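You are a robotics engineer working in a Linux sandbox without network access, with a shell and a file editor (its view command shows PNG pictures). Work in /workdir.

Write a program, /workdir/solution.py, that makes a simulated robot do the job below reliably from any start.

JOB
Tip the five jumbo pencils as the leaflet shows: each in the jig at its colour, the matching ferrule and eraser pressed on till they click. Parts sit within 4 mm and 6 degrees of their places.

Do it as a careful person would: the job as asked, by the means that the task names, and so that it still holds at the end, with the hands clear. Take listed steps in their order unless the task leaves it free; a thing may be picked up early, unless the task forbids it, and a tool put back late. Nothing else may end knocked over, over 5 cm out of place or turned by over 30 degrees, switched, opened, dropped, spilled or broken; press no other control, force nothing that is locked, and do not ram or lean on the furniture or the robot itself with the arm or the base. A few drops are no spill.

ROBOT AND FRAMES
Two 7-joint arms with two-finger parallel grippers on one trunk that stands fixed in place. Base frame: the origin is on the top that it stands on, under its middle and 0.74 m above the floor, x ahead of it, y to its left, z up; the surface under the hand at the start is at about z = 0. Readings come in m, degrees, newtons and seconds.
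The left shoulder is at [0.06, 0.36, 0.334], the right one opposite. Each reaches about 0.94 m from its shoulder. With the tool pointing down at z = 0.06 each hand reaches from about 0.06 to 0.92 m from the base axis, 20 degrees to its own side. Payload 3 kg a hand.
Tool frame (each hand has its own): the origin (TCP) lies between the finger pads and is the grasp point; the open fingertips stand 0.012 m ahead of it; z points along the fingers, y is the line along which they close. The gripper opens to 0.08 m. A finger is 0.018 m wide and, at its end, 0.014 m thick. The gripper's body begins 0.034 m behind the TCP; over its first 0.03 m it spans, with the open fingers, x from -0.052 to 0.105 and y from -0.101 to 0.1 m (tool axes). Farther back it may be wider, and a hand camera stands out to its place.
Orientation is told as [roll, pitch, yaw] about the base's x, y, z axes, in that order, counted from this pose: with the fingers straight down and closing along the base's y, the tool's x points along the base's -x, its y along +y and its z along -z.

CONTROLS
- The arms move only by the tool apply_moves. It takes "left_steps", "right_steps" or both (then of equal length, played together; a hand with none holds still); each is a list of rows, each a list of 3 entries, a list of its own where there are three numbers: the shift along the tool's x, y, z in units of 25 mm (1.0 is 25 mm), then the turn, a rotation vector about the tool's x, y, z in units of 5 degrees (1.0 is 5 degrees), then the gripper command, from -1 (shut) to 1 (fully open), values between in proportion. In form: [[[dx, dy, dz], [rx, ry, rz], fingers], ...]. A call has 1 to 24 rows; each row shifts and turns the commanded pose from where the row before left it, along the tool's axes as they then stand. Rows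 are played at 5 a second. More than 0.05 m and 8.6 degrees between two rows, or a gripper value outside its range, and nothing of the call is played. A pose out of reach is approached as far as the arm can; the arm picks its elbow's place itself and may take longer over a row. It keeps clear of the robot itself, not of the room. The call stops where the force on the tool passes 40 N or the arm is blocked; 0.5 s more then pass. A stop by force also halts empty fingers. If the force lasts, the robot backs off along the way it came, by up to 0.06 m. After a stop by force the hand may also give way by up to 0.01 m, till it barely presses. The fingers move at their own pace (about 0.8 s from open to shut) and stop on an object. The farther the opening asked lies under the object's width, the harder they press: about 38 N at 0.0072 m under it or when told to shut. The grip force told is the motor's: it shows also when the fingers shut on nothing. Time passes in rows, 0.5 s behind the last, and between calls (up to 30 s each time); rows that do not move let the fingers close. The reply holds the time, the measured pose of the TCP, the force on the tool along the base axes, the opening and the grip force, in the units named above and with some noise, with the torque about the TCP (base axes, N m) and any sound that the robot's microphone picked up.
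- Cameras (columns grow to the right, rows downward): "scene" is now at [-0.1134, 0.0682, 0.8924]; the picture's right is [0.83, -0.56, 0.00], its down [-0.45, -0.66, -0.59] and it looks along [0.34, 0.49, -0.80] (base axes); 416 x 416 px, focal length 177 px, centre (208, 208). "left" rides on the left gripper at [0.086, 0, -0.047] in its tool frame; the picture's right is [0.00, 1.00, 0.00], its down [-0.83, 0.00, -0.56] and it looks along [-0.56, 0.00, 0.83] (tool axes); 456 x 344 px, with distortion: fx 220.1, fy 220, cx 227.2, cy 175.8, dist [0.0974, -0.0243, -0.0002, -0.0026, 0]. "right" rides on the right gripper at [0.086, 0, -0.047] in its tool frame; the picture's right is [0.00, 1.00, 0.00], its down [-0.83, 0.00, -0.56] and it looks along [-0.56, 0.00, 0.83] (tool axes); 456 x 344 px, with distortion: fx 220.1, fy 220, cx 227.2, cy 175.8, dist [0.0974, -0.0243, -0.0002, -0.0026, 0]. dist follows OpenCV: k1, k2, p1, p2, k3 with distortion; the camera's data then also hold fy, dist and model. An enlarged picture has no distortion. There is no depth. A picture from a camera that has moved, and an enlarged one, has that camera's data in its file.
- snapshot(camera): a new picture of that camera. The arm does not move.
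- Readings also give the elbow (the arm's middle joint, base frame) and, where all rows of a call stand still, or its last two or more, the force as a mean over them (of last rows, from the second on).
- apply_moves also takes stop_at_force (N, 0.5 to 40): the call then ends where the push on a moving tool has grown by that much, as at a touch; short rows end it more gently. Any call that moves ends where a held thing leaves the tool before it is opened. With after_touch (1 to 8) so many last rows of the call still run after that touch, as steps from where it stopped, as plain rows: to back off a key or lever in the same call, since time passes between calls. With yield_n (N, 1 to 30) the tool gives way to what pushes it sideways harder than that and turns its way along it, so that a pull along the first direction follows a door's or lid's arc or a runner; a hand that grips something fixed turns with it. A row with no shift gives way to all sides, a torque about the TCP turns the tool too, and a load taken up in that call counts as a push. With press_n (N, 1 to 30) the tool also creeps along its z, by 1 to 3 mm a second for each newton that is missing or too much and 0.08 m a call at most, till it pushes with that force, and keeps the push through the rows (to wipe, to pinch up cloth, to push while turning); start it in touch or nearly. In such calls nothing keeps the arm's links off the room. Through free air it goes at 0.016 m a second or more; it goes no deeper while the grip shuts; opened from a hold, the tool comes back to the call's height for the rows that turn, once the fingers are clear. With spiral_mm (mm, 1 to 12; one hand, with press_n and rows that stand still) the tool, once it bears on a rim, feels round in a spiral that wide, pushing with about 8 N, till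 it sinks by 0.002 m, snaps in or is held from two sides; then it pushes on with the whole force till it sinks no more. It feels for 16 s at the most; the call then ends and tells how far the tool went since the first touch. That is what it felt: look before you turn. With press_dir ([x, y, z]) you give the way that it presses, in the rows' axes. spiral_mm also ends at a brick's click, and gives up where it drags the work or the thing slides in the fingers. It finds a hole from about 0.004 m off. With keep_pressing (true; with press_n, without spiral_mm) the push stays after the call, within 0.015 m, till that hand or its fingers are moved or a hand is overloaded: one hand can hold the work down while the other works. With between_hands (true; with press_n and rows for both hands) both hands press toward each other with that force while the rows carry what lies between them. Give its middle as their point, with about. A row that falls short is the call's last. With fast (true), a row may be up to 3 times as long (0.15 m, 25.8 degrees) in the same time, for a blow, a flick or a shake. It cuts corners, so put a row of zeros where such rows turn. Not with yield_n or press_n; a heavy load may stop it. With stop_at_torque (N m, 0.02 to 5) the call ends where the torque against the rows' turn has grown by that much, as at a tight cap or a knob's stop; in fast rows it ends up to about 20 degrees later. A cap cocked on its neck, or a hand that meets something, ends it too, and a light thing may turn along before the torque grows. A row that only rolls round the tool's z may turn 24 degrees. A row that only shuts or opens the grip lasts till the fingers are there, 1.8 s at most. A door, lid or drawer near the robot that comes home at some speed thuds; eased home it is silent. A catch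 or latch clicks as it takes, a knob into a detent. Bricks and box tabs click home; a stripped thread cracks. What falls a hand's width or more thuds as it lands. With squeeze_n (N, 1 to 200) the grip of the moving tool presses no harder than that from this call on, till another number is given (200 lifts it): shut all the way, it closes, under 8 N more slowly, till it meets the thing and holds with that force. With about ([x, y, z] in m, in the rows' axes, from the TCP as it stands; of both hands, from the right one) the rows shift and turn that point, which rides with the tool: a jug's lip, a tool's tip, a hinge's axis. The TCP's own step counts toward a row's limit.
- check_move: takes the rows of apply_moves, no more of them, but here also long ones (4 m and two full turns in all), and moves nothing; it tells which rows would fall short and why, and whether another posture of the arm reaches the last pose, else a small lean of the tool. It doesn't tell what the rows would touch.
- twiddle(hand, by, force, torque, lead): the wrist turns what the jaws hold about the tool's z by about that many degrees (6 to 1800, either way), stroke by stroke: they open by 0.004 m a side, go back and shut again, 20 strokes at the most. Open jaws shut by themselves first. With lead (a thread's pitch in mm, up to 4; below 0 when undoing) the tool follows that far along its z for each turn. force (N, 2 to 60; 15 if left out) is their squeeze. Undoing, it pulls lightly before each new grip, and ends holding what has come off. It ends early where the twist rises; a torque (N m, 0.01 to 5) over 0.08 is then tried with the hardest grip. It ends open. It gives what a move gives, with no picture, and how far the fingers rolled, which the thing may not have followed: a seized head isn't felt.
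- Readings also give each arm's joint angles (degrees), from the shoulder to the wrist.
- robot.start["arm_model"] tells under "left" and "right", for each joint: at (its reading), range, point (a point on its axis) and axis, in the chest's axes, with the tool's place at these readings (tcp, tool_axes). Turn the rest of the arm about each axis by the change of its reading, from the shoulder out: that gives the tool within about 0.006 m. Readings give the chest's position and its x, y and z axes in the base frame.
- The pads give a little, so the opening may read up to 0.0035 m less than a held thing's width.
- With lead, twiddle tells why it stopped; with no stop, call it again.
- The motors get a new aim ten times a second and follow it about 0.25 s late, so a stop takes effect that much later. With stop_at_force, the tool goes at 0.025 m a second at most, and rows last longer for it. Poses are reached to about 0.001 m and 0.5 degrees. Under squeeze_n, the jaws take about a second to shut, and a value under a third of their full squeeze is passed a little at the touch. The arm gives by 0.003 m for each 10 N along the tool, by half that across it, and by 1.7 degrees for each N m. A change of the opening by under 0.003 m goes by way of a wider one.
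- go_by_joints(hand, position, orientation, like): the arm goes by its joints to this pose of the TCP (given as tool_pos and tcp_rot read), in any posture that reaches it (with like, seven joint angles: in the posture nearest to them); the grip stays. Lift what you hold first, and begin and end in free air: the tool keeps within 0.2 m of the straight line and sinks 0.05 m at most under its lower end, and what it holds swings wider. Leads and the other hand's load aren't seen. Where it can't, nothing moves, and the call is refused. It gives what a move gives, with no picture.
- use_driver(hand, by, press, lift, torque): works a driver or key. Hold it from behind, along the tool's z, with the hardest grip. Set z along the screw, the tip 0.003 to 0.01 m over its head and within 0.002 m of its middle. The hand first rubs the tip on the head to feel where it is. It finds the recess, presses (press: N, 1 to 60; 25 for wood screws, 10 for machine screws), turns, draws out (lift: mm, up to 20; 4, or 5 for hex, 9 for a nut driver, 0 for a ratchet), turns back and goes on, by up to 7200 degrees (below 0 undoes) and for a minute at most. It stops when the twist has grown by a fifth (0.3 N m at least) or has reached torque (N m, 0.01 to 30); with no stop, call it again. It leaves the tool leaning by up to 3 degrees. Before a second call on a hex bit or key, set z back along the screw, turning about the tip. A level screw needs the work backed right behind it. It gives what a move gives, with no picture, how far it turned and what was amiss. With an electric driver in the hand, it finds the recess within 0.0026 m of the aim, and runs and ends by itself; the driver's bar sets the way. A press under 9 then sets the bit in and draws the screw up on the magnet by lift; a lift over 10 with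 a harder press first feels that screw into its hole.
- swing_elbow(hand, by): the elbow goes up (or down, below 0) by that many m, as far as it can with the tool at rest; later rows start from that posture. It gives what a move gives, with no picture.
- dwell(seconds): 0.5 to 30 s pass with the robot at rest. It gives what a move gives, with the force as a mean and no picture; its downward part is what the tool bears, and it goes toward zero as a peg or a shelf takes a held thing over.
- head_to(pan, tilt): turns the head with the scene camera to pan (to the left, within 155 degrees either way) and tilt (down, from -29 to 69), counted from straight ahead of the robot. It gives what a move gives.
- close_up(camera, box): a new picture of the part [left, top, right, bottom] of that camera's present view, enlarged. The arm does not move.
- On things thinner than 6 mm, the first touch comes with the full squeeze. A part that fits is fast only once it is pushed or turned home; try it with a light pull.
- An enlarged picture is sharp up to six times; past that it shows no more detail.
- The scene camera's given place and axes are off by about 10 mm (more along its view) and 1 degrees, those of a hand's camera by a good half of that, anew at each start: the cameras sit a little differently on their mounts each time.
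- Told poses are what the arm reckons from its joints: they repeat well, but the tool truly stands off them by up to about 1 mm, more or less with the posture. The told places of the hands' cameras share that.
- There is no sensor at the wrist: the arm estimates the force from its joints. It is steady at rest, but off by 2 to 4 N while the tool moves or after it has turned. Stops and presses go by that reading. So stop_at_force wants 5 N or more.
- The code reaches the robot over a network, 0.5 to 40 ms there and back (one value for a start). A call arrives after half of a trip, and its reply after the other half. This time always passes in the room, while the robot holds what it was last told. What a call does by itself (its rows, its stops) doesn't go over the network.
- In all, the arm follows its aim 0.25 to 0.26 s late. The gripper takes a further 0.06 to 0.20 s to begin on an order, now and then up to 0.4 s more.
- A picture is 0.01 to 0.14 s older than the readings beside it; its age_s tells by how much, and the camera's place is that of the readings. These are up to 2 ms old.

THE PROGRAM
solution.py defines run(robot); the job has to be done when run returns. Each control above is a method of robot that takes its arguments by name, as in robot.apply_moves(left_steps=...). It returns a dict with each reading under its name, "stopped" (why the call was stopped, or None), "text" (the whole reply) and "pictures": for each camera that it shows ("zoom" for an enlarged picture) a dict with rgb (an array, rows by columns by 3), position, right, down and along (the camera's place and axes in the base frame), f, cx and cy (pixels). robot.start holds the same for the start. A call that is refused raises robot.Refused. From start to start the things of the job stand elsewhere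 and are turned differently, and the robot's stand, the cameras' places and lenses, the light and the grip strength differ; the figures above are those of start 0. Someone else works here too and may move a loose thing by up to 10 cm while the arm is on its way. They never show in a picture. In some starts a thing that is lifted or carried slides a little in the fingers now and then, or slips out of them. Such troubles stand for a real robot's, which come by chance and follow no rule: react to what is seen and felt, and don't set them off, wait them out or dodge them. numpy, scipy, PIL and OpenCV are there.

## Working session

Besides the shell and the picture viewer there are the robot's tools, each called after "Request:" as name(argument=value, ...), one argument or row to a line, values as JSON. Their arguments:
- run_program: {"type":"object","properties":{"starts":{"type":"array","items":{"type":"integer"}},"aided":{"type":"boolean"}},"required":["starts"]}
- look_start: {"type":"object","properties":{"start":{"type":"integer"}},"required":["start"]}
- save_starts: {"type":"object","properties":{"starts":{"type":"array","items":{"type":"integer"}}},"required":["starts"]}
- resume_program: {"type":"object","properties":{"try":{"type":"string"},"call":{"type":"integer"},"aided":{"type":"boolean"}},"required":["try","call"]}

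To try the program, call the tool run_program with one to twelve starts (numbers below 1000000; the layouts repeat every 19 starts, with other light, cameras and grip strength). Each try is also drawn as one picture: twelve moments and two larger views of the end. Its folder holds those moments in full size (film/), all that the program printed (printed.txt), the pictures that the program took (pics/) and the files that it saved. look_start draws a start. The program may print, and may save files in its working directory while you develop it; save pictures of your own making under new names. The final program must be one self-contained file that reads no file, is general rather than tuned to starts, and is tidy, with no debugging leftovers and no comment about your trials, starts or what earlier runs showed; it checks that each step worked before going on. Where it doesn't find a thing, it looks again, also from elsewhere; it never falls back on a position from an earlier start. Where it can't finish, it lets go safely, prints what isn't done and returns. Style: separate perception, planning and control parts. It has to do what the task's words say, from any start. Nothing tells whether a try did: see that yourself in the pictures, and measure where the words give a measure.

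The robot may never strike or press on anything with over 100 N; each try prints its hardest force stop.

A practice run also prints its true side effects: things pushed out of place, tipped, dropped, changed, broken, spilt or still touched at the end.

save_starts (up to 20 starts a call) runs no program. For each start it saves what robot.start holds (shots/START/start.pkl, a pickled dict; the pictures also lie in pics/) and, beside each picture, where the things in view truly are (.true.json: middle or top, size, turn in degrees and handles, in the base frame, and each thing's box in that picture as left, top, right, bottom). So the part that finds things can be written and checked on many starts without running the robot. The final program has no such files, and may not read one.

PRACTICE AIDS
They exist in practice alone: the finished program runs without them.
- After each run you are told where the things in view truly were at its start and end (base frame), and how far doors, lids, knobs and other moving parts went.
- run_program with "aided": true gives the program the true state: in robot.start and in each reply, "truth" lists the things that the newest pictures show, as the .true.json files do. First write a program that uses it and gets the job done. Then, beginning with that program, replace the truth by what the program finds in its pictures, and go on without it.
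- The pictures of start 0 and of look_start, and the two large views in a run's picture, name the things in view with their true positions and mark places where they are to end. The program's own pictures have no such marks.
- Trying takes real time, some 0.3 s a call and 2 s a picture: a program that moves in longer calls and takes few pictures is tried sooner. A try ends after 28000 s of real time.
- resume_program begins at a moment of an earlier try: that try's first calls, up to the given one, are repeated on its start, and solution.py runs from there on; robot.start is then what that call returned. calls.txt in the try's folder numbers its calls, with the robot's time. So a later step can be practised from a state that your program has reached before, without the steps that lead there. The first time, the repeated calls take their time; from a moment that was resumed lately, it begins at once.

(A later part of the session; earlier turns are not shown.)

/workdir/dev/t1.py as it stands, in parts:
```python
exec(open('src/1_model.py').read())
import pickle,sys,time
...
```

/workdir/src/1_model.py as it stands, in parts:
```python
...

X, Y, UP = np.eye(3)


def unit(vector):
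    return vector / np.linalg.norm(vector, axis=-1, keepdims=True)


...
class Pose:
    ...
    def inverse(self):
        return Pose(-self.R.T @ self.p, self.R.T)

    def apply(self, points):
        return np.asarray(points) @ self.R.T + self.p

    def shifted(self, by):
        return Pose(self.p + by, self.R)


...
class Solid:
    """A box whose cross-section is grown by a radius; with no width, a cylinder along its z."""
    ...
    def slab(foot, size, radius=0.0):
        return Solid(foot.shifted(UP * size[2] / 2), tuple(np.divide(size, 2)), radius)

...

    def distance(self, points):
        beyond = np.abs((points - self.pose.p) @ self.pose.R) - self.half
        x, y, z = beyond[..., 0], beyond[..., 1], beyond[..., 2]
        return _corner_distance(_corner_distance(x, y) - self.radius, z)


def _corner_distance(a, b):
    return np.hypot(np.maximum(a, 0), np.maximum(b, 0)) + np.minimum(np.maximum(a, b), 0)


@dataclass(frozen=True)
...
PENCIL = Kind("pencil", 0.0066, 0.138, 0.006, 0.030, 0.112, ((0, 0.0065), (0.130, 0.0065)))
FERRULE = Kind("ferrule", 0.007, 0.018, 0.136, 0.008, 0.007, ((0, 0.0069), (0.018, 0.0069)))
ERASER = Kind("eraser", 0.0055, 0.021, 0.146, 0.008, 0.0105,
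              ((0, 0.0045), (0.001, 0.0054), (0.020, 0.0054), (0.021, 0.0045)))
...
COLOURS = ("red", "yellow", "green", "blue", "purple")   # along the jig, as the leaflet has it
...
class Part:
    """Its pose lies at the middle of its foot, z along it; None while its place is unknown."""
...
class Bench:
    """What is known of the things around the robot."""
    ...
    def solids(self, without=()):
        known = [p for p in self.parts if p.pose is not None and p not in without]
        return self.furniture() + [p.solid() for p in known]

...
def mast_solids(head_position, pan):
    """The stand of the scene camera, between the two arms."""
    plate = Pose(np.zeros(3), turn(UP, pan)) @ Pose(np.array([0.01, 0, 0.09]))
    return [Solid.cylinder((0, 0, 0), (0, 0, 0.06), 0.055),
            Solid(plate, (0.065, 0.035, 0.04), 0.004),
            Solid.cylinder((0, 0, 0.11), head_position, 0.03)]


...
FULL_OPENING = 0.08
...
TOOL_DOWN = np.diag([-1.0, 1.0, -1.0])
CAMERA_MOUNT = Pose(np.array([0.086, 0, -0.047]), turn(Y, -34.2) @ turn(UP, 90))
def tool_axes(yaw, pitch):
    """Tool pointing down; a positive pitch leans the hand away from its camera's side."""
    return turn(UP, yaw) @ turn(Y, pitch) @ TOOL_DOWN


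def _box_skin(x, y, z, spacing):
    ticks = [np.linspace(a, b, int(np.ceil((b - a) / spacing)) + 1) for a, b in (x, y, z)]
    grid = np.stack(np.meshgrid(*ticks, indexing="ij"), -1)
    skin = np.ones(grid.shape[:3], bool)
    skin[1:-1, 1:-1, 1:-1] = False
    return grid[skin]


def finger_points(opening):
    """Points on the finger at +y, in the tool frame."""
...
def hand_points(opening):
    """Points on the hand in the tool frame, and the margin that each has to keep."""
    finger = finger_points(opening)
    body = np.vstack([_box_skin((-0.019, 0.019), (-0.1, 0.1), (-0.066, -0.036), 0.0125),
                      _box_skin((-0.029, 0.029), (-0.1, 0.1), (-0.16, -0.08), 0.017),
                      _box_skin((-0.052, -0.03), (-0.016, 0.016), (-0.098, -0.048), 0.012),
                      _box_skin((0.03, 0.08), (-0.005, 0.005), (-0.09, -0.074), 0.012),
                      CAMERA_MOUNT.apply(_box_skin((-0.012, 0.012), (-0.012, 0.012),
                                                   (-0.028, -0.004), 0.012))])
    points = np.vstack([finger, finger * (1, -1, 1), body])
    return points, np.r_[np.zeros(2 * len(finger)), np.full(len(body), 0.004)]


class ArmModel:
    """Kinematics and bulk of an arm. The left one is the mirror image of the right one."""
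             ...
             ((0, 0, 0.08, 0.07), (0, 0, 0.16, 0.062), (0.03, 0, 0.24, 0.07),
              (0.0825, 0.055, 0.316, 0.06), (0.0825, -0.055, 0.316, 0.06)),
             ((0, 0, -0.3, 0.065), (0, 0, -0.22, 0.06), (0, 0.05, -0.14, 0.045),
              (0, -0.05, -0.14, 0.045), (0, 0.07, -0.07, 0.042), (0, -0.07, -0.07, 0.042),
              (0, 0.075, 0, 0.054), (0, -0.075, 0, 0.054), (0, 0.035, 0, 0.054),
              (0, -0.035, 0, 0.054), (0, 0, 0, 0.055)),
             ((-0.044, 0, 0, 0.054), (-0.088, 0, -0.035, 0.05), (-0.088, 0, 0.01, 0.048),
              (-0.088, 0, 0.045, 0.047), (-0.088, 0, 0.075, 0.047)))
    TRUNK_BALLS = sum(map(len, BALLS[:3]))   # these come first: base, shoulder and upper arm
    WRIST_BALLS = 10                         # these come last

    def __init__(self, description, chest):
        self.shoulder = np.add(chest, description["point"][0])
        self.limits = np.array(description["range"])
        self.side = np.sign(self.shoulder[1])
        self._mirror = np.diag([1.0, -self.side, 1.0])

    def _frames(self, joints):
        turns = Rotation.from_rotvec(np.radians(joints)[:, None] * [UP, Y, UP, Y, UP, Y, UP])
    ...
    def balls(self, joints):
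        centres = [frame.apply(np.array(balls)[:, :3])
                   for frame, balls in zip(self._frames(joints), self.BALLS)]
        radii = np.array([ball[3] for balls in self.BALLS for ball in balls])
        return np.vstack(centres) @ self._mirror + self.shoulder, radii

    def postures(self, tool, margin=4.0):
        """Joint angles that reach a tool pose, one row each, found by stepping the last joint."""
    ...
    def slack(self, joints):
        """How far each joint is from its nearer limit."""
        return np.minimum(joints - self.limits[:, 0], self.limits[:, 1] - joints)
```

View /workdir/pics/m.png

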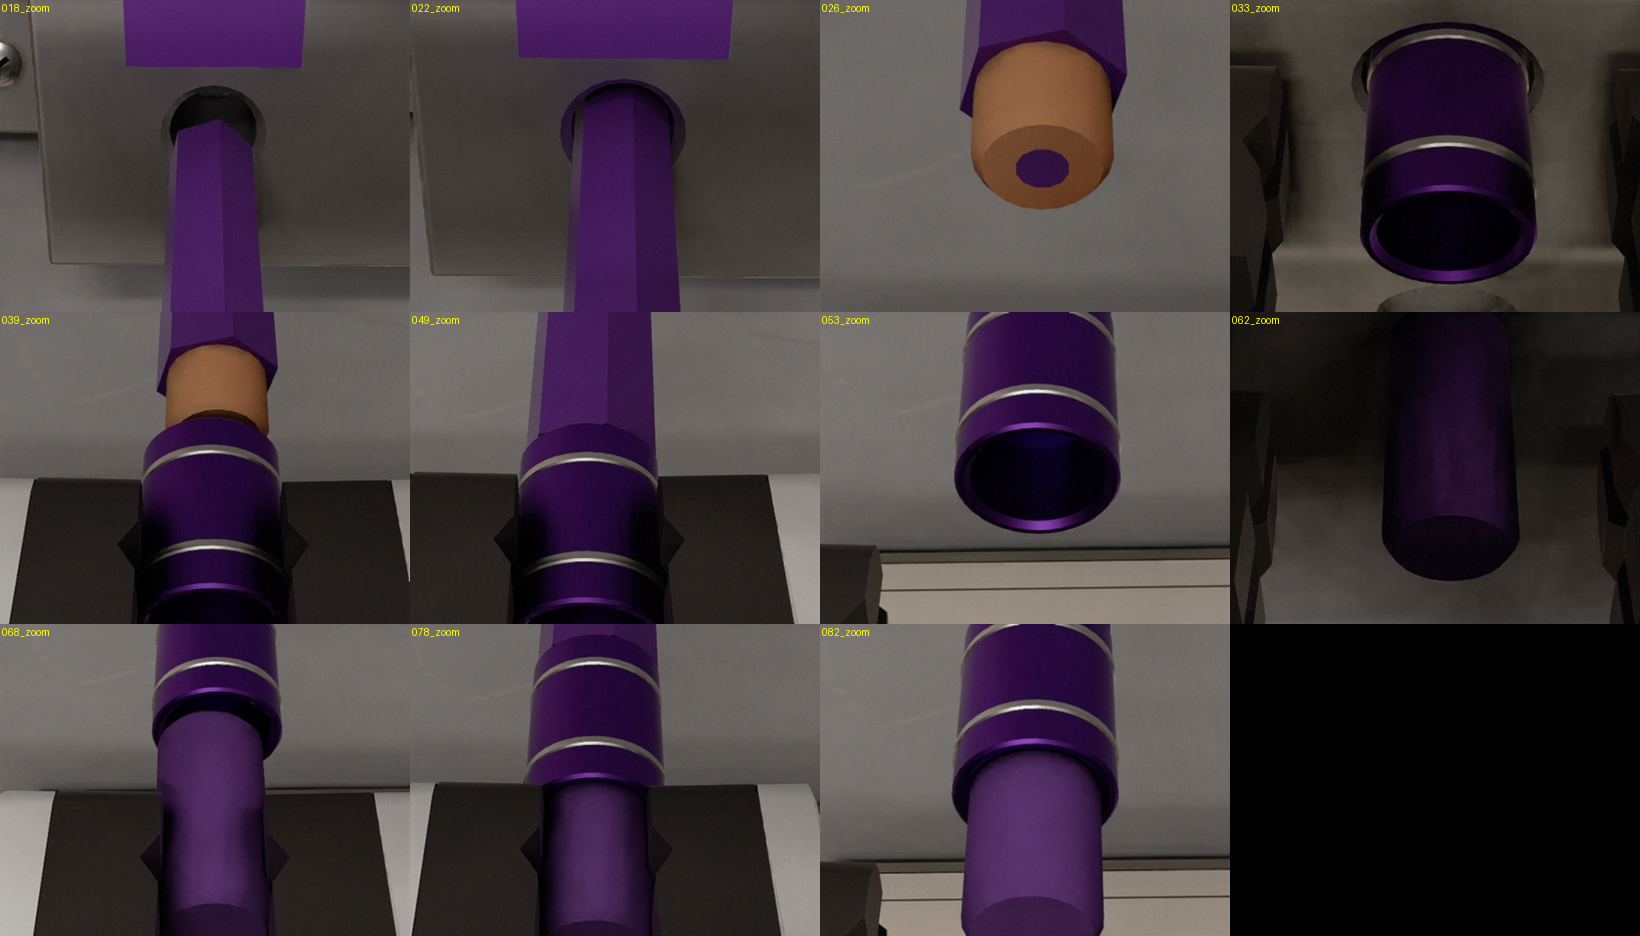

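```bash
cd /workdir && df -h . | tail -1 && python - <<'E'
s=open('src/1_model.py').read()
s=s.replace('''    def distance(self, points):
        beyond = np.abs((points - self.pose.p) @ self.pose.R) - self.half
        x, y, z = beyond[..., 0], beyond[..., 1], beyond[..., 2]
        return _corner_distance(_corner_distance(x, y) - self.radius, z)


def _corner''','''    def distance(self, points):
        return rounded_box_distance((points - self.pose.p) @ self.pose.R, self.half, self.radius)


def rounded_box_distance(local_points, half, radius):
    x, y, z = np.moveaxis(np.abs(local_points) - half, -1, 0)
    return _corner_distance(_corner_distance(x, y) - radius, z)


def _corner''')
s=s.replace('''                      _box_skin((0.03, 0.08), (-0.005, 0.005), (-0.09, -0.074), 0.012),
''','''                      _box_skin((-0.075, -0.04), (-0.08, 0.08), (-0.14, -0.13), 0.02),
                      _box_skin((0.03, 0.08), (-0.005, 0.005), (-0.09, -0.074), 0.012),
''')
s=s.replace('''    TRUNK_BALLS = sum(map(len, BALLS[:3]))   # these come first: base, shoulder and upper arm
    WRIST_BALLS = 10                         # these come last
''','''    TRUNK = slice(0, 9)        # the balls of base and shoulder
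    WRIST = slice(-10, None)   # the balls next to the hand
''')
s=s.replace('''X, Y, UP = np.eye(3)
''','''X, Y, UP = np.eye(3)


class Mishap(Exception):
    """A step could not be planned, or did not turn out as intended."""
''')
open('src/1_model.py','w').write(s)
E
cat > src/2_views.py <<'E'


# ======================================================================================
# Perception: pictures, and what can be told from them
# ======================================================================================

HUES = {"red": (338, 12), "wood": (15, 35), "yellow": (35, 68), "green": (95, 170),
        "blue": (198, 246), "purple": (252, 312)}


@dataclass
class Lens:
    """What has been learnt of a hand camera: its colour cast, and how it sits on its mount."""
    gains: np.ndarray = None
    correction: Pose = Pose(np.zeros(3))


@dataclass(eq=False)
class View:
    """An undistorted picture of a hand camera."""
    rgb: np.ndarray
    f: float
    centre: np.ndarray
    told: Pose
    lens: Lens
    opening: float

    @property
    def pose(self):
        return self.told @ self.lens.correction

    @property
    def size(self):
        return self.rgb.shape[1::-1]

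    def depth(self, points):
        return self.pose.inverse().apply(points)[..., 2]

    def project(self, points):
        local = self.pose.inverse().apply(points)
        return self.centre + self.f * local[..., :2] / np.maximum(local[..., 2:], 1e-3)

    def shows(self, points):
        pixels = self.project(points)
        return ((pixels > 1) & (pixels < np.subtract(self.size, 2))).all(-1)

    def on_level(self, pixels, height):
        """Where the rays through these pixels meet a level plane."""
        slopes = (np.asarray(pixels) - self.centre) / self.f
        rays = np.insert(slopes, 2, 1, axis=-1) @ self.pose.R.T
        return self.pose.p + rays * (height - self.pose.p[2]) / rays[..., 2:]

    @cached_property
    def hsv(self):
        smooth = cv2.GaussianBlur(self.rgb.astype(np.float32), (0, 0), 0.7)
        return cv2.cvtColor(smooth * np.float32(self.lens.gains / 255), cv2.COLOR_RGB2HSV)

    @cached_property
    def vivid(self):
        saturation, value = self.hsv[..., 1], self.hsv[..., 2]
        return (saturation > 0.36) & (saturation * value > 0.03)

    @cached_property
    def masks(self):
        return {name: self.vivid & ((self.hsv[..., 0] - low) % 360 < (high - low) % 360)
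                for name, (low, high) in HUES.items()}

    @cached_property
    def unhidden(self):
        """The pixels that the hand's own fingers do not cover."""
        free = np.ones(self.rgb.shape[:2], np.uint8)
        tool = self.told @ CAMERA_MOUNT.inverse()
        for side in (-1, 1):
            pixels = self.project(tool.apply(finger_points(self.opening) * (1, side, 1)))
            hull = cv2.convexHull(pixels.astype(np.int32))
            cv2.fillConvexPoly(free, hull, 0)
            cv2.polylines(free, [hull], True, 0, int(0.08 * self.f))
        return free.astype(bool)


def grey_balance(rgb):
    """Gains that turn the bench, which fills most of a wide picture, to neutral grey."""
    pixels = cv2.blur(rgb.astype(np.float32), (5, 5)).reshape(-1, 3) + 1
    return np.median(pixels[:, 1:2] / pixels, axis=0)


def stitch(wide, tiles, scale):
    """One large view from a wide picture and enlarged tiles of it, each with its own exposure."""
    rgb = cv2.resize(wide.rgb, None, fx=scale, fy=scale)
    whole = replace(wide, rgb=rgb, f=wide.f * scale, centre=(wide.centre + 0.5) * scale - 0.5)
    rough = rgb.copy()
    for tile in tiles:
        ratio = whole.f / tile.f
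        onto = np.column_stack([ratio * np.eye(2), whole.centre - ratio * tile.centre])
        sharp = cv2.warpAffine(tile.rgb, onto, whole.size)
        inside = cv2.warpAffine(np.full(tile.rgb.shape[:2], 255, np.uint8), onto, whole.size) == 255
        gain = np.median((rough[inside] + 1.0) / (sharp[inside] + 1.0))
        rgb[inside] = np.clip(sharp[inside] * gain + 0.5, 0, 255)
    return whole
E
cat > src/5_motion.py <<'E'


# ======================================================================================
# Planning: where the arms may go, and how a part is gripped
# ======================================================================================

TRAVEL_HEIGHT = 0.19    # what the hand and its load clear on their way, if they can
TRAVEL_MARGIN = 0.012
WORKSPACE_LIMITS = [Solid(Pose(np.array([0, side * 1.9, 0])), (2, 1, 2)) for side in (-1, 1)]
PARKED = np.array([-90.0, -35.0, 0.0, 135.0, 0.0, 80.0, -20.0])


class Obstacles:
    """Solids, stacked for quick distance queries."""

    def __init__(self, solids):
        self._middle = np.array([s.pose.p for s in solids])[:, None]
        self._axes = np.array([s.pose.R for s in solids])
        self._half = np.array([s.half for s in solids], float)[:, None]
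        self._radius = np.array([s.radius for s in solids])[:, None]

    def _distances(self, points, which=slice(None)):
        local = (points - self._middle[which]) @ self._axes[which]
        return rounded_box_distance(local, self._half[which], self._radius[which])

    def gaps(self, points, margins=0.0):
        """The least gap between the points and each solid that is anywhere near them."""
        centre = points.mean(0, keepdims=True)
        spread = np.max(np.linalg.norm(points - centre, axis=1) + margins)
        near = self._distances(centre)[:, 0] < spread + 0.1
        return (self._distances(points, near) - margins).min(1)


class Room:
    """The free space of one arm, with its fingers at some opening and perhaps a load."""

    def __init__(self, model, solids, other_arm, opening, load=None):
        self.model = model
        self._obstacles = Obstacles(solids + WORKSPACE_LIMITS)
        self._other_arm = other_arm
        self._points, self._margins = hand_points(round(opening, 3))
        if load is not None:
            heights = np.linspace(0.007, load.kind.length - 0.007, 14)
            self._points = np.vstack([self._points, load.grip.apply(np.outer(heights, UP))])
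            self._margins = np.r_[self._margins, np.full(len(heights), 0.007)]

    def lowest(self, tool):
        return (tool.apply(self._points)[:, 2] - self._margins).min()

    def hand_gaps(self, tool):
        return self._obstacles.gaps(tool.apply(self._points), self._margins)

    def hand_gap(self, tool):
        return self.hand_gaps(tool).min(initial=self.lowest(tool))

    def arm_is_clear(self, joints):
        centres, radii = self.model.balls(joints)
        hand = self.model.tool(joints).apply(self._points[::2]), self._margins[::2]
        trunk, wrist = self.model.TRUNK, self.model.WRIST
        limb = centres[trunk.stop:], radii[trunk.stop:]
        return (self._obstacles.gaps(*limb).min(initial=(limb[0][:, 2] - limb[1]).min()) > 0.012
                and _ball_gap(hand, (centres[:wrist.start], radii[:wrist.start])) > 0.015
                and _ball_gap((centres[wrist], radii[wrist]), (centres[trunk], radii[trunk])) > 0.02
                and min(_ball_gap(hand, self._other_arm), _ball_gap(limb, self._other_arm)) > 0.02)

    def posture(self, tool, near=None):
        """A clear posture for a tool pose: an easy one, or one that follows on from `near`."""
        options = self.model.postures(tool, margin=7.0)
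        cost = self.strain(options)
        if near is not None:
            change = joint_distance(options, near)
            options, cost = options[change < 35], (cost + change / 10)[change < 35]
        return next(filter(self.arm_is_clear, options[np.argsort(cost)[:24:2]]), None)

    def strain(self, joints):
        """How awkward a posture is: twisted, or close to the joints' limits."""
        cramped = np.maximum(0, 1 - self.model.slack(joints) / 25) ** 2
        return 3 * cramped.sum(-1) + (joints[..., 2] / 70) ** 2 + (joints[..., 4] / 90) ** 2

    def can_glide(self, joints, goal, margin):
        """Whether the tool can go straight to a pose from this posture."""
        start = self.model.tool(joints).p
        for spot in np.linspace(start, goal.p, 2 + int(np.linalg.norm(goal.p - start) / 0.012))[1:]:
            tool = Pose(spot, goal.R)
            joints = self.posture(tool, near=joints) if self.hand_gap(tool) > margin else None
            if joints is None:
                return False
        return True

    def route(self, start, goal):
        """Postures that lead from start to goal on straight lines in joint space."""
        margin = min(TRAVEL_MARGIN, self.hand_gap(self.model.tool(start)) - 0.001)
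        for stops in self._detours(start, goal):
            legs = list(zip([start] + stops, stops + [goal]))
            if all(self._is_free(stop, margin) for stop in stops) \
                    and all(self._leg_is_free(a, b, margin) for a, b in legs):
                return [stop for a, b in legs
                        for stop in np.linspace(a, b, 2 + int(joint_distance(a, b) / 45))[1:]]
        raise Mishap("no free way for the arm")

    def _detours(self, start, goal):
        yield []
        for rise in (0.06, 0.12, 0.2):
            raised = [self.posture(self.model.tool(q).shifted(UP * rise)) for q in (start, goal)]
            raised = [q for q in raised if q is not None]
            yield from ([q] for q in raised)
            yield raised
        chance = np.random.default_rng(0)
        low, high = (self.model.limits + (10, -10)).T
        for spread in np.linspace(8, 45, 400):
            for around in ([(start + goal) / 2], [start, goal]):
                yield [np.clip(q + chance.normal(0, spread, 7), low, high) for q in around]

    def _is_free(self, joints, margin):
        tool = self.model.tool(joints)
        return tool.R[2, 2] < 0.1 and self.hand_gap(tool) > margin and self.arm_is_clear(joints)

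    def _leg_is_free(self, start, goal, margin):
        samples = np.linspace(start, goal, 3 + int(joint_distance(start, goal) / 1.5))[1:-1]
        coarse_first = itertools.chain(*(samples[first::4] for first in (3, 1, 2, 0)))
        return all(self._is_free(joints, margin) for joints in coarse_first)


def _ball_gap(some, others):
    between = np.linalg.norm(some[0][:, None] - others[0], axis=2)
    return (between - some[1][:, None] - others[1]).min()


def joint_distance(a, b):
    """The largest change of a joint, counting less for those that move the hand less."""
    return (np.abs(a - b) * (1, 1, 1, 1, 0.6, 0.6, 0.4)).max(-1)


def viewpoint(target, yaw, pitch, distance):
    """The tool pose from which the hand camera looks straight at a point."""
    axes = tool_axes(yaw, pitch)
    return Pose(target - axes @ CAMERA_MOUNT.apply(UP * distance), axes)


def survey_stations(round_number):
    """Tool poses in a row across the bench, the camera looking down; each round has its own."""
    ahead, first = ((0.30, 0.66), (0.40, 0.77), (0.22, 0.72))[round_number % 3]
    return [viewpoint(np.array([ahead, across, 0]), 0, 34, 0.43)
            for across in np.arange(first, -0.6, -0.22)]
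E
cat > src/7_control.py <<'E'


# ======================================================================================
# Control: one arm with its gripper and its camera
# ======================================================================================

class Arm:
    ROW_SHIFT = 0.025
    ROW_TURN = 5.0
    ROWS_PER_CALL = 24

    def __init__(self, robot, side, readings):
        self.side = side
        self.model = ArmModel(readings["arm_model"][side], readings["chest position"])
        self.lens = Lens()
        self.load = None
        self._robot = robot
        self._readings = readings   # shared by both arms
        self._camera = readings["pictures"][side]
        self._fingers = 1.0

    def _reading(self, name):
        return np.array(self._readings[f"{self.side}_{name}"], float)

    @property
    def tool(self):
        turned = Rotation.from_euler("xyz", self._reading("tcp_rot"), degrees=True)
        return Pose(self._reading("tool_pos"), turned.as_matrix() @ TOOL_DOWN)

    @property
    def joints(self):
        return self._reading("joint angles")

    @property
    def opening(self):
        return float(self._reading("opening"))

    def _command(self, control, **arguments):
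        try:
            reply = control(**arguments)
        except self._robot.Refused as refusal:
            raise Mishap(f"the {self.side} arm refused: {refusal}") from refusal
        self._readings.update(reply)
        return reply

    def _row(self, shift=(0, 0, 0), twist=(0, 0, 0)):
        return [np.divide(shift, self.ROW_SHIFT).tolist(), np.divide(twist, self.ROW_TURN).tolist(),
                self._fingers]

    def _rows_to(self, goal, step):
        start = self.tool
        shift = goal.p - start.p
        twist = Rotation.from_matrix(start.R.T @ goal.R).as_rotvec()
        count = 1 + int(max(np.linalg.norm(shift) / step,
                            np.degrees(np.linalg.norm(twist)) / self.ROW_TURN))
        count = min(count, self.ROWS_PER_CALL - 1)
        axes = start.R @ Rotation.from_rotvec(np.outer(np.arange(count) / count, twist)).as_matrix()
        return [self._row(shift @ now / count, np.degrees(twist) / count) for now in axes]

    def _play(self, rows, **options):
        return self._command(self._robot.apply_moves, **{f"{self.side}_steps": rows}, **options)

    def follow(self, postures):
        """Go by the joints through these postures."""
        for joints in postures:
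            tool = self.model.tool(joints)
            angles = Rotation.from_matrix(tool.R @ TOOL_DOWN).as_euler("xyz", degrees=True)
            reply = self._command(self._robot.go_by_joints, hand=self.side, like=joints.tolist(),
                                  position=tool.p.tolist(), orientation=angles.tolist())
            if reply["stopped"]:
                raise Mishap(f"the {self.side} arm stopped: {reply['stopped']}")

    def can_reach(self, goal):
        reply = self._robot.check_move(**{f"{self.side}_steps": self._rows_to(goal, 0.02)})
        return "fall short" not in reply["text"]

    def glide(self, goal, step=0.02, **options):
        """Go straight to a pose."""
        reply = self._play(self._rows_to(goal, step) + [self._row()], **options)
        if reply["stopped"]:
            raise Mishap(f"the {self.side} arm stopped: {reply['stopped']}")
        if np.linalg.norm(self.tool.p - goal.p) > 0.006:
            raise Mishap(f"the {self.side} arm fell short")

    def settle(self, goal):
        """Work off the small error that a move leaves."""
        for _ in range(4):
            if np.abs(self.tool.p - goal.p).max() < 0.0005:
                return
            self.glide(goal)

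    def lower(self, depth):
        """Go down slowly until something is touched, by that depth at most."""
        self._play(self._rows_to(self.tool.shifted(-UP * depth), 0.0015), stop_at_force=7)

    def press(self, force, **options):
        """Press straight down; tells whether a click was heard."""
        down = (-UP @ self.tool.R).tolist()
        reply = self._play([self._row()] * 12, press_n=force, press_dir=down, **options)
        return any(sound in str(reply.get("heard")) for sound in ("snap", "click"))

    def set_fingers(self, opening):
        self._fingers = float(2 * opening / FULL_OPENING - 1)
        self._play([self._row()] * 4)

    def picture(self, box=(0, 0, 1, 1)):
        """An enlarged picture; the box is given in fractions of the camera's view."""
        height, width = self._camera["rgb"].shape[:2]
        box = np.multiply(box, (width, height, width, height)).tolist()
        shot = self._robot.close_up(camera=self.side, box=box)["pictures"]["zoom"]
        axes = Rotation.from_matrix(np.column_stack([shot["right"], shot["down"], shot["along"]]))
        return View(np.asarray(shot["rgb"], np.uint8), shot["f"],
                    np.array([shot["cx"], shot["cy"]]) - 0.5,
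                    Pose(np.array(shot["position"]), axes.as_matrix()), self.lens, self.opening)

    def picture_of(self, points, border):
        """An enlarged picture of these points and a border around them."""
        local = (self.tool @ CAMERA_MOUNT @ self.lens.correction).inverse().apply(points)
        scale = self._camera["f"] / np.maximum(local[:, 2:], 0.03)
        pixels = local[:, :2] * scale + (self._camera["cx"], self._camera["cy"])
        low, high = (pixels - border * scale).min(0), (pixels + border * scale).max(0)
        size = np.array(self._camera["rgb"].shape[1::-1])
        half = np.clip((high - low).max() / 2, size[0] / 12, size[1] / 2)
        middle = np.clip((low + high) / 2, half, size - half)
        return self.picture(np.r_[(middle - half) / size, (middle + half) / size])

    def panorama(self):
        """The camera's whole view, three times as sharp as a single picture."""
        wide = self.picture()
        if self.lens.gains is None:
            self.lens.gains = grey_balance(wide.rgb)
        edges = ((0, 0.35), (0.32, 0.68), (0.65, 1))
        tiles = [self.picture((left, top, right, bottom))
                 for left, right in edges for top, bottom in edges]
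        return stitch(wide, tiles, 3)
E
cat > src/8_job.py <<'E'


# ======================================================================================
# The job
# ======================================================================================

class Job:
    def __init__(self, robot):
        readings = dict(robot.start)
        self.arms = [Arm(robot, side, readings) for side in ("left", "right")]
        parts = [Part(kind, colour) for kind in (PENCIL, FERRULE, ERASER) for colour in COLOURS]
        head = readings["pictures"]["scene"]["position"]
        self.bench = Bench(parts, mast_solids(head, readings["head pan, tilt"][0]))

    def other(self, arm):
        return next(a for a in self.arms if a is not arm)

    def room(self, arm, extra=()):
        other = self.other(arm)
        return Room(arm.model, self.bench.solids() + list(extra), other.model.balls(other.joints), arm.opening, arm.load)

    def go(self, arm, joints, extra=()):
        other = self.other(arm)
        if joint_distance(other.joints, PARKED) > 15:
            other.follow(self.room(other, extra).route(other.joints, PARKED))
        arm.follow(self.room(arm, extra).route(arm.joints, joints))


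def run(robot):
    job = Job(robot)
    for arm in job.arms:
        arm.glide(arm.tool.shifted(UP * (0.40 - arm.tool.p[2])))
        arm.set_fingers(0.08)
    cover = [Solid.slab(Pose(X), (1.4, 3, 0.28))]
    views = []
    for tool in survey_stations(0):
        arm = job.arms[int(tool.p[1] < -0.05)]
        other = job.other(arm)
        q = Room(arm.model, job.bench.solids() + cover, other.model.balls(PARKED), 0.08).posture(tool)
        job.go(arm, q, cover)
        views.append(arm.panorama())
        dump(views[-1], 'survey')
E
cat > dev/wrap.py <<'E'


# ---- development wrapper (not part of the final program) ----
import pickle, time, traceback, sys
_LOG = open('o.txt', 'w'); _DUMP = []; _TRUTH = {}; _STATE = {}; _LAST = {}
def say(*a):
    print(*[np.round(x, 4).tolist() if isinstance(x, (np.ndarray, float)) else x for x in a], file=_LOG, flush=True)
def dump(v, tag, **more):
    _DUMP.append(dict(png=cv2.imencode('.png', v.rgb)[1], f=v.f, centre=v.centre, told=(v.told.p, v.told.R), opening=v.opening,
                      side=_LAST.get('camera'), gains=v.lens.gains, corr=(v.lens.correction.p, v.lens.correction.R), tag=tag, call=_LAST.get('n'),
                      truth=_LAST.get('truth'), st=dict(_STATE), **more))
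class _Proxy:
    def __init__(s, r): s._r = r; s.start = r.start; s.Refused = r.Refused; _LAST['n'] = 0
    def __getattr__(s, name):
        fn = getattr(s._r, name)
        def call(**kw):
            _LAST['n'] += 1
            try: rep = fn(**kw)
            except s._r.Refused as e:
                say('   #%d' % _LAST['n'], name, 'REFUSED', e, kw if name != 'apply_moves' else ''); raise
            if name == 'close_up':
                tr = rep.get('truth'); _LAST['camera'] = kw['camera']
                _LAST['truth'] = tr['things'] if isinstance(tr, dict) else tr
            elif name == 'check_move':
                if 'every row' not in rep['text']: say('   check', rep['text'][:300])
            else:
                _STATE.update({k: v for k, v in rep.items() if k not in ('pictures', 'truth', 'text')})
                h = kw.get('hand') or ('left' if 'left_steps' in kw else 'right')
                extra = [l for l in rep['text'].split('\n') if l.split(':')[0] not in s.start and 'joints allow' not in l and 'mean force' not in l]
                opts = {k: v for k, v in kw.items() if k in ('stop_at_force', 'press_n', 'spiral_mm')}
                if 'like' in kw: opts = dict(dq=round(float(np.abs(np.subtract(kw['like'], rep[h + '_joint angles'])).max()), 1))
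                say('   #%d' % _LAST['n'], name[:2], h[0], rep['time'], rep[h + '_tool_pos'], rep[h + '_tcp_rot'], 'q', [round(x) for x in rep[h + '_joint angles']], 'F', rep[h + '_force'], rep[h + '_opening'], opts or '', rep['stopped'] or '', extra or '')
            return rep
        return call
_real_run = run
def run(robot):
    t0 = time.time()
    try: _real_run(_Proxy(robot))
    except Exception:
        say(traceback.format_exc()); print('CRASH', traceback.format_exc()[-300:])
    finally:
        say('END real', round(time.time() - t0), 'cpu', round(time.process_time()), 'sim', _STATE.get('time'))
        pickle.dump(_DUMP, open('views.pkl', 'wb'))
E
cat > mk.sh <<'E'
#!/bin/sh
# mk.sh        -> final program ; mk.sh dev [extra files] -> with the logging wrapper
if [ "$1" = dev ]; then shift; cat src/*.py dev/wrap.py "$@" > solution.py; else cat src/*.py > solution.py; fi
python -m py_compile solution.py
E
chmod +x mk.sh; ./mk.sh dev
```

```text
/dev/vda        252G  1.7G   80G   3% /
```

Request:
run_program(
  starts=[0,1],
  aided=true,
)

```text
start 0: the program ran to its end; ended at 43 s after 81 calls; force stops 0; side effects: none; picture: runs/012_start0/film.png
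truly, at the start (base frame, m): jumbo pencil middle [0.213, 0.697, 0.077], turned -83.0 degrees; jumbo pencil middle [0.088, 0.681, 0.077], turned -58.0 degrees; jumbo pencil middle [0.255, 0.702, 0.077], turned -33.0 degrees; jumbo pencil middle [0.13, 0.686, 0.077], turned -8.0 degrees; jumbo pencil middle [0.171, 0.692, 0.077], turned 17.0 degrees; eraser plug middle [0.275, 0.323, 0.011], turned -91.0 degrees; ferrule middle [0.376, 0.428, 0.009], turned -179.0 degrees; eraser plug middle [0.427, 0.467, 0.011], turned -176.0 degrees; eraser plug middle [0.225, 0.453, 0.011], turned 116.0 degrees; leaflet middle [0.609, -0.12, 0.133], turned -90.0 degrees; rusty cutter middle [0.39, 0.02, 0.021], turned -90.0 degrees; rusty cutter middle [0.39, 0.08, 0.021], turned -90.0 degrees; jumbo pencil block middle [0.171, 0.692, 0.016], turned -83.0 degrees; new cutter middle [0.27, 0.02, 0.033], turned -90.0 degrees; cutter board middle [0.27, 0.05, 0.012], turned -90.0 degrees; bell housing middle [0.4, -0.27, 0.034], turned -90.0 degrees
truly, at the end (base frame, m): jumbo pencil middle [0.213, 0.697, 0.077], turned -83.0 degrees; jumbo pencil middle [0.088, 0.681, 0.077], turned -58.0 degrees; jumbo pencil middle [0.255, 0.702, 0.077], turned -33.0 degrees; jumbo pencil middle [0.13, 0.686, 0.077], turned -8.0 degrees; jumbo pencil middle [0.171, 0.692, 0.077], turned 17.0 degrees; eraser plug middle [0.275, 0.323, 0.011], turned -91.0 degrees; ferrule middle [0.376, 0.428, 0.009], turned -179.0 degrees; eraser plug middle [0.427, 0.467, 0.011], turned -176.0 degrees; eraser plug middle [0.225, 0.453, 0.011], turned 116.0 degrees; crank middle [0.41, -0.372, 0.016], turned -90.0 degrees; scrap tray middle [0.27, -0.365, 0.015], turned -90.0 degrees; bell housing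 middle [0.4, -0.27, 0.034], turned -90.0 degrees; jumbo pencil block middle [0.171, 0.692, 0.016], turned -83.0 degrees

start 1: the program ran to its end; ended at 39 s after 79 calls; force stops 0; side effects: none; picture: runs/012_start1/film.png
truly, at the start (base frame, m): jumbo pencil middle [0.379, 0.249, 0.077], turned -81.0 degrees; jumbo pencil middle [0.255, 0.23, 0.077], turned -56.0 degrees; jumbo pencil middle [0.421, 0.256, 0.077], turned -31.0 degrees; jumbo pencil middle [0.296, 0.236, 0.077], turned -6.0 degrees; jumbo pencil middle [0.338, 0.243, 0.077], turned 19.0 degrees; ferrule middle [0.381, -0.125, 0.009], turned -88.0 degrees; ferrule middle [0.425, -0.293, 0.009], turned -144.0 degrees; eraser plug middle [0.441, -0.241, 0.011], turned 57.0 degrees; leaflet middle [0.61, 0.077, 0.133], turned -88.0 degrees; rusty cutter middle [0.39, -0.37, 0.021], turned -90.0 degrees; rusty cutter middle [0.39, -0.43, 0.021], turned -90.0 degrees; tip board middle [0.305, -0.205, 0.006], turned -90.0 degrees; cutter board middle [0.27, -0.4, 0.012], turned -90.0 degrees; leaflet middle [0.609, -0.57, 0.133], turned -90.0 degrees; jumbo pencil block middle [0.338, 0.243, 0.016], turned -81.0 degrees
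truly, at the end (base frame, m): jumbo pencil middle [0.379, 0.249, 0.077], turned -81.0 degrees; jumbo pencil middle [0.255, 0.23, 0.077], turned -56.0 degrees; jumbo pencil middle [0.421, 0.256, 0.077], turned -31.0 degrees; jumbo pencil middle [0.296, 0.236, 0.077], turned -6.0 degrees; jumbo pencil middle [0.338, 0.243, 0.077], turned 19.0 degrees; ferrule middle [0.263, -0.183, 0.017], turned -90.0 degrees; ferrule middle [0.381, -0.125, 0.009], turned -88.0 degrees; eraser plug middle [0.309, -0.138, 0.005], turned 176.0 degrees; ferrule middle [0.425, -0.293, 0.009], turned -144.0 degrees; eraser plug middle [0.119, -0.181, 0.011], turned 151.0 degrees; ferrule middle [0.238, -0.118, 0.009], turned -160.0 degrees; eraser plug middle [0.441, -0.241, 0.011], turned 57.0 degrees; ferrule middle [0.347, -0.183, 0.017], turned -90.0 degrees; eraser plug middle [0.33, -0.322, 0.011], turned 87.0 degrees; new cutter middle [0.27, -0.43, 0.033], turned -90.0 degrees; rusty cutter middle [0.39, -0.43, 0.021], turned -90.0 degrees
```

```bash
cd /workdir && cat runs/012_start0/o.txt | cut -c1-170; ls -la runs/012_start0; cat > dev/ld.py <<'E'
import glob,pickle,sys,time
for _f in sorted(glob.glob('src/*.py')): exec(compile(open(_f).read(),_f,'exec'))
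LAY=pickle.load(open('dev/layouts.pkl','rb'))
def load(path,corr=True):
    D=pickle.load(open(path+'/views.pkl','rb')); L={'left':Lens(),'right':Lens()}; out=[]
    for d in D:
        l=L[d['side']]; l.gains=d['gains']
        if corr: l.correction=Pose(*d['corr'])
        v=View(cv2.imdecode(d['png'],1),d['f'],d['centre'],Pose(*d['told']),l,d['opening']); v.d=d; out.append(v)
    return out
def show(ims,cols,scale=1.0,gamma=1.0):
    h=max(i.shape[0] for i in ims); w=max(i.shape[1] for i in ims); rows=-(-len(ims)//cols); o=np.zeros((rows*h,cols*w,3),np.uint8)
    for k,i in enumerate(ims):
        if i.ndim==2: i=np.dstack([i]*3)
        o[k//cols*h:k//cols*h+i.shape[0],k%cols*w:k%cols*w+i.shape[1]]=i
    o=(255*(o/255.)**gamma).astype(np.uint8)
    cv2.imwrite('pics/m.png',cv2.resize(o,None,fx=scale,fy=scale,interpolation=cv2.INTER_AREA)[...,::-1])
E
rm pics/m.png; python -c "
exec(open('dev/ld.py').read())
V=load('runs/012_start0'); show([v.rgb for v in V[:4]],2,0.62,0.8)"
```

```text
   #1 ap l 1.6 [0.069, 0.7791, 0.4002] [-0.1, 0.1, -0.3] q [-86, -25, -2, 134, -1, 71, -88] F [0.0, 0.3, -0.1] 0.0801   
   #2 ap l 2.9 [0.0689, 0.7791, 0.4] [-0.1, 0.1, -0.3] q [-86, -25, -2, 134, -1, 71, -88] F [-0.2, -0.2, -0.4] 0.0801   
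   #3 ap r 4.6 [0.485, 0.0121, 0.3999] [0.1, 0.0, -0.1] q [36, 1, 5, 108, 0, 72, 41] F [1.1, -2.5, -2.1] 0.0801   
   #4 ap r 6.0 [0.485, 0.0121, 0.3998] [0.0, 0.0, -0.1] q [36, 1, 5, 108, 0, 72, 41] F [0.7, -2.2, -2.0] 0.0801   
   #5 go r 8.1 [0.5594, -0.3817, 0.4292] [-0.6, -0.3, -23.4] q [-4, -11, 2, 117, 0, 74, 21] F [1.6, -1.5, -0.5] 0.0801 {'dq': 1.4}  
   #6 go r 10.8 [0.3607, -0.6723, 0.4457] [-0.8, -0.2, -46.6] q [-47, -23, 1, 126, 0, 77, 0] F [2.1, -5.0, -1.4] 0.0801 {'dq': 0.5}  
   #7 go r 12.8 [0.0606, -0.7267, 0.4478] [0.1, -0.1, -70.0] q [-89, -35, -1, 135, 0, 80, -20] F [2.5, -5.6, -1.7] 0.0801 {'dq': 1.3}  
   #8 go l 14.8 [0.2381, 0.7199, 0.3693] [-4.2, 22.3, 2.4] q [-57, -17, 1, 130, -15, 84, -49] F [-2.3, 0.1, 0.0] 0.0801 {'dq': 1.7}  
   #9 go l 16.2 [0.344, 0.6603, 0.3431] [0.3, 34.1, 0.1] q [-35, -7, -2, 124, -20, 91, -32] F [-0.4, -0.5, 0.1] 0.0801 {'dq': 1.2}  
   #20 go l 18.4 [0.3433, 0.4396, 0.3429] [0.1, 33.7, 0.0] q [-14, -23, 2, 139, -6, 97, -11] F [0.5, 0.0, 0.3] 0.0801 {'dq': 0.6}  
   #31 go l 20.7 [0.3431, 0.2196, 0.3426] [0.0, 33.8, -0.2] q [15, -20, 4, 137, 11, 96, 16] F [-0.6, 0.9, 0.3] 0.0801 {'dq': 0.5}  
   #42 go l 22.8 [0.3586, 0.113, 0.3483] [-1.8, 34.2, -1.6] q [36, -10, -5, 127, 17, 93, 26] F [-1.1, -0.9, -0.5] 0.0801 {'dq': 2.0}  
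   #43 go l 24.1 [0.3439, -0.0002, 0.3425] [0.3, 33.9, 0.1] q [52, -1, -10, 117, 22, 90, 37] F [-0.7, -1.4, -0.2] 0.0801 {'dq': 8.9}  
   #54 go l 27.0 [0.4782, 0.2361, 0.3723] [-7.7, 25.2, 15.4] q [16, -9, -7, 122, 16, 88, 23] F [-2.1, -1.2, -0.5] 0.0801 {'dq': 0.5}  
   #55 go l 29.5 [0.4521, 0.492, 0.4008] [-9.9, 15.1, 33.1] q [-19, -18, -5, 126, 11, 85, 9] F [-3.3, -1.5, 1.2] 0.0801 {'dq': 0.5}  
   #56 go l 31.2 [0.2877, 0.676, 0.4246] [-7.1, 5.9, 51.6] q [-53, -27, -4, 131, 5, 82, -5] F [-2.7, -0.8, 1.5] 0.0801 {'dq': 1.6}  
   #57 go l 33.1 [0.0603, 0.7259, 0.4482] [0.1, 0.1, 70.1] q [-89, -35, -1, 135, -1, 80, -19] F [-2.7, -2.1, 2.5] 0.0801 {'dq': 1.4}  
   #58 go r 35.7 [0.2798, -0.637, 0.4066] [5.4, 10.0, -46.2] q [-51, -30, -2, 136, 3, 85, -7] F [2.4, -4.4, -1.2] 0.0801 {'dq': 0.9}  
   #59 go r 37.6 [0.3878, -0.4342, 0.371] [5.7, 22.0, -22.1] q [-12, -25, -5, 136, 6, 90, 6] F [0.0, -2.8, 0.2] 0.0801 {'dq': 0.2}  
   #60 go r 39.4 [0.3433, -0.2203, 0.3431] [-0.1, 34.0, 0.0] q [26, -20, -7, 137, 9, 96, 19] F [-0.7, -2.0, -1.2] 0.0801 {'dq': 0.4}  
   #71 go r 42.8 [0.3435, -0.4399, 0.343] [0.0, 33.9, 0.2] q [-14, -23, 3, 139, -6, 97, -11] F [0.0, -1.0, 0.2] 0.0801 {'dq': 0.2}  
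END real 67 cpu 4 sim 42.8
total 10432
drwxr-xr-x  4 agent agent    4096 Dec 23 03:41 .
drwxr-xr-x 31 agent agent    4096 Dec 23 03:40 ..
-rw-r--r--  1 agent agent    1605 Jan  1  1970 calls.txt
drwxr-xr-x  2 agent agent    4096 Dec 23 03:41 film
-rw-r--r--  1 agent agent  786651 Jan  1  1970 film.png
-rw-r--r--  1 agent agent    2776 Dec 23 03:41 o.txt
drwxr-xr-x  2 agent agent    4096 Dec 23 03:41 pics
-rw-r--r--  1 agent agent       0 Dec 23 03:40 printed.txt
-rw-r--r--  1 agent agent   35229 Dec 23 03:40 solution.py
-rw-r--r--  1 agent agent 9829793 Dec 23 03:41 views.pkl
```

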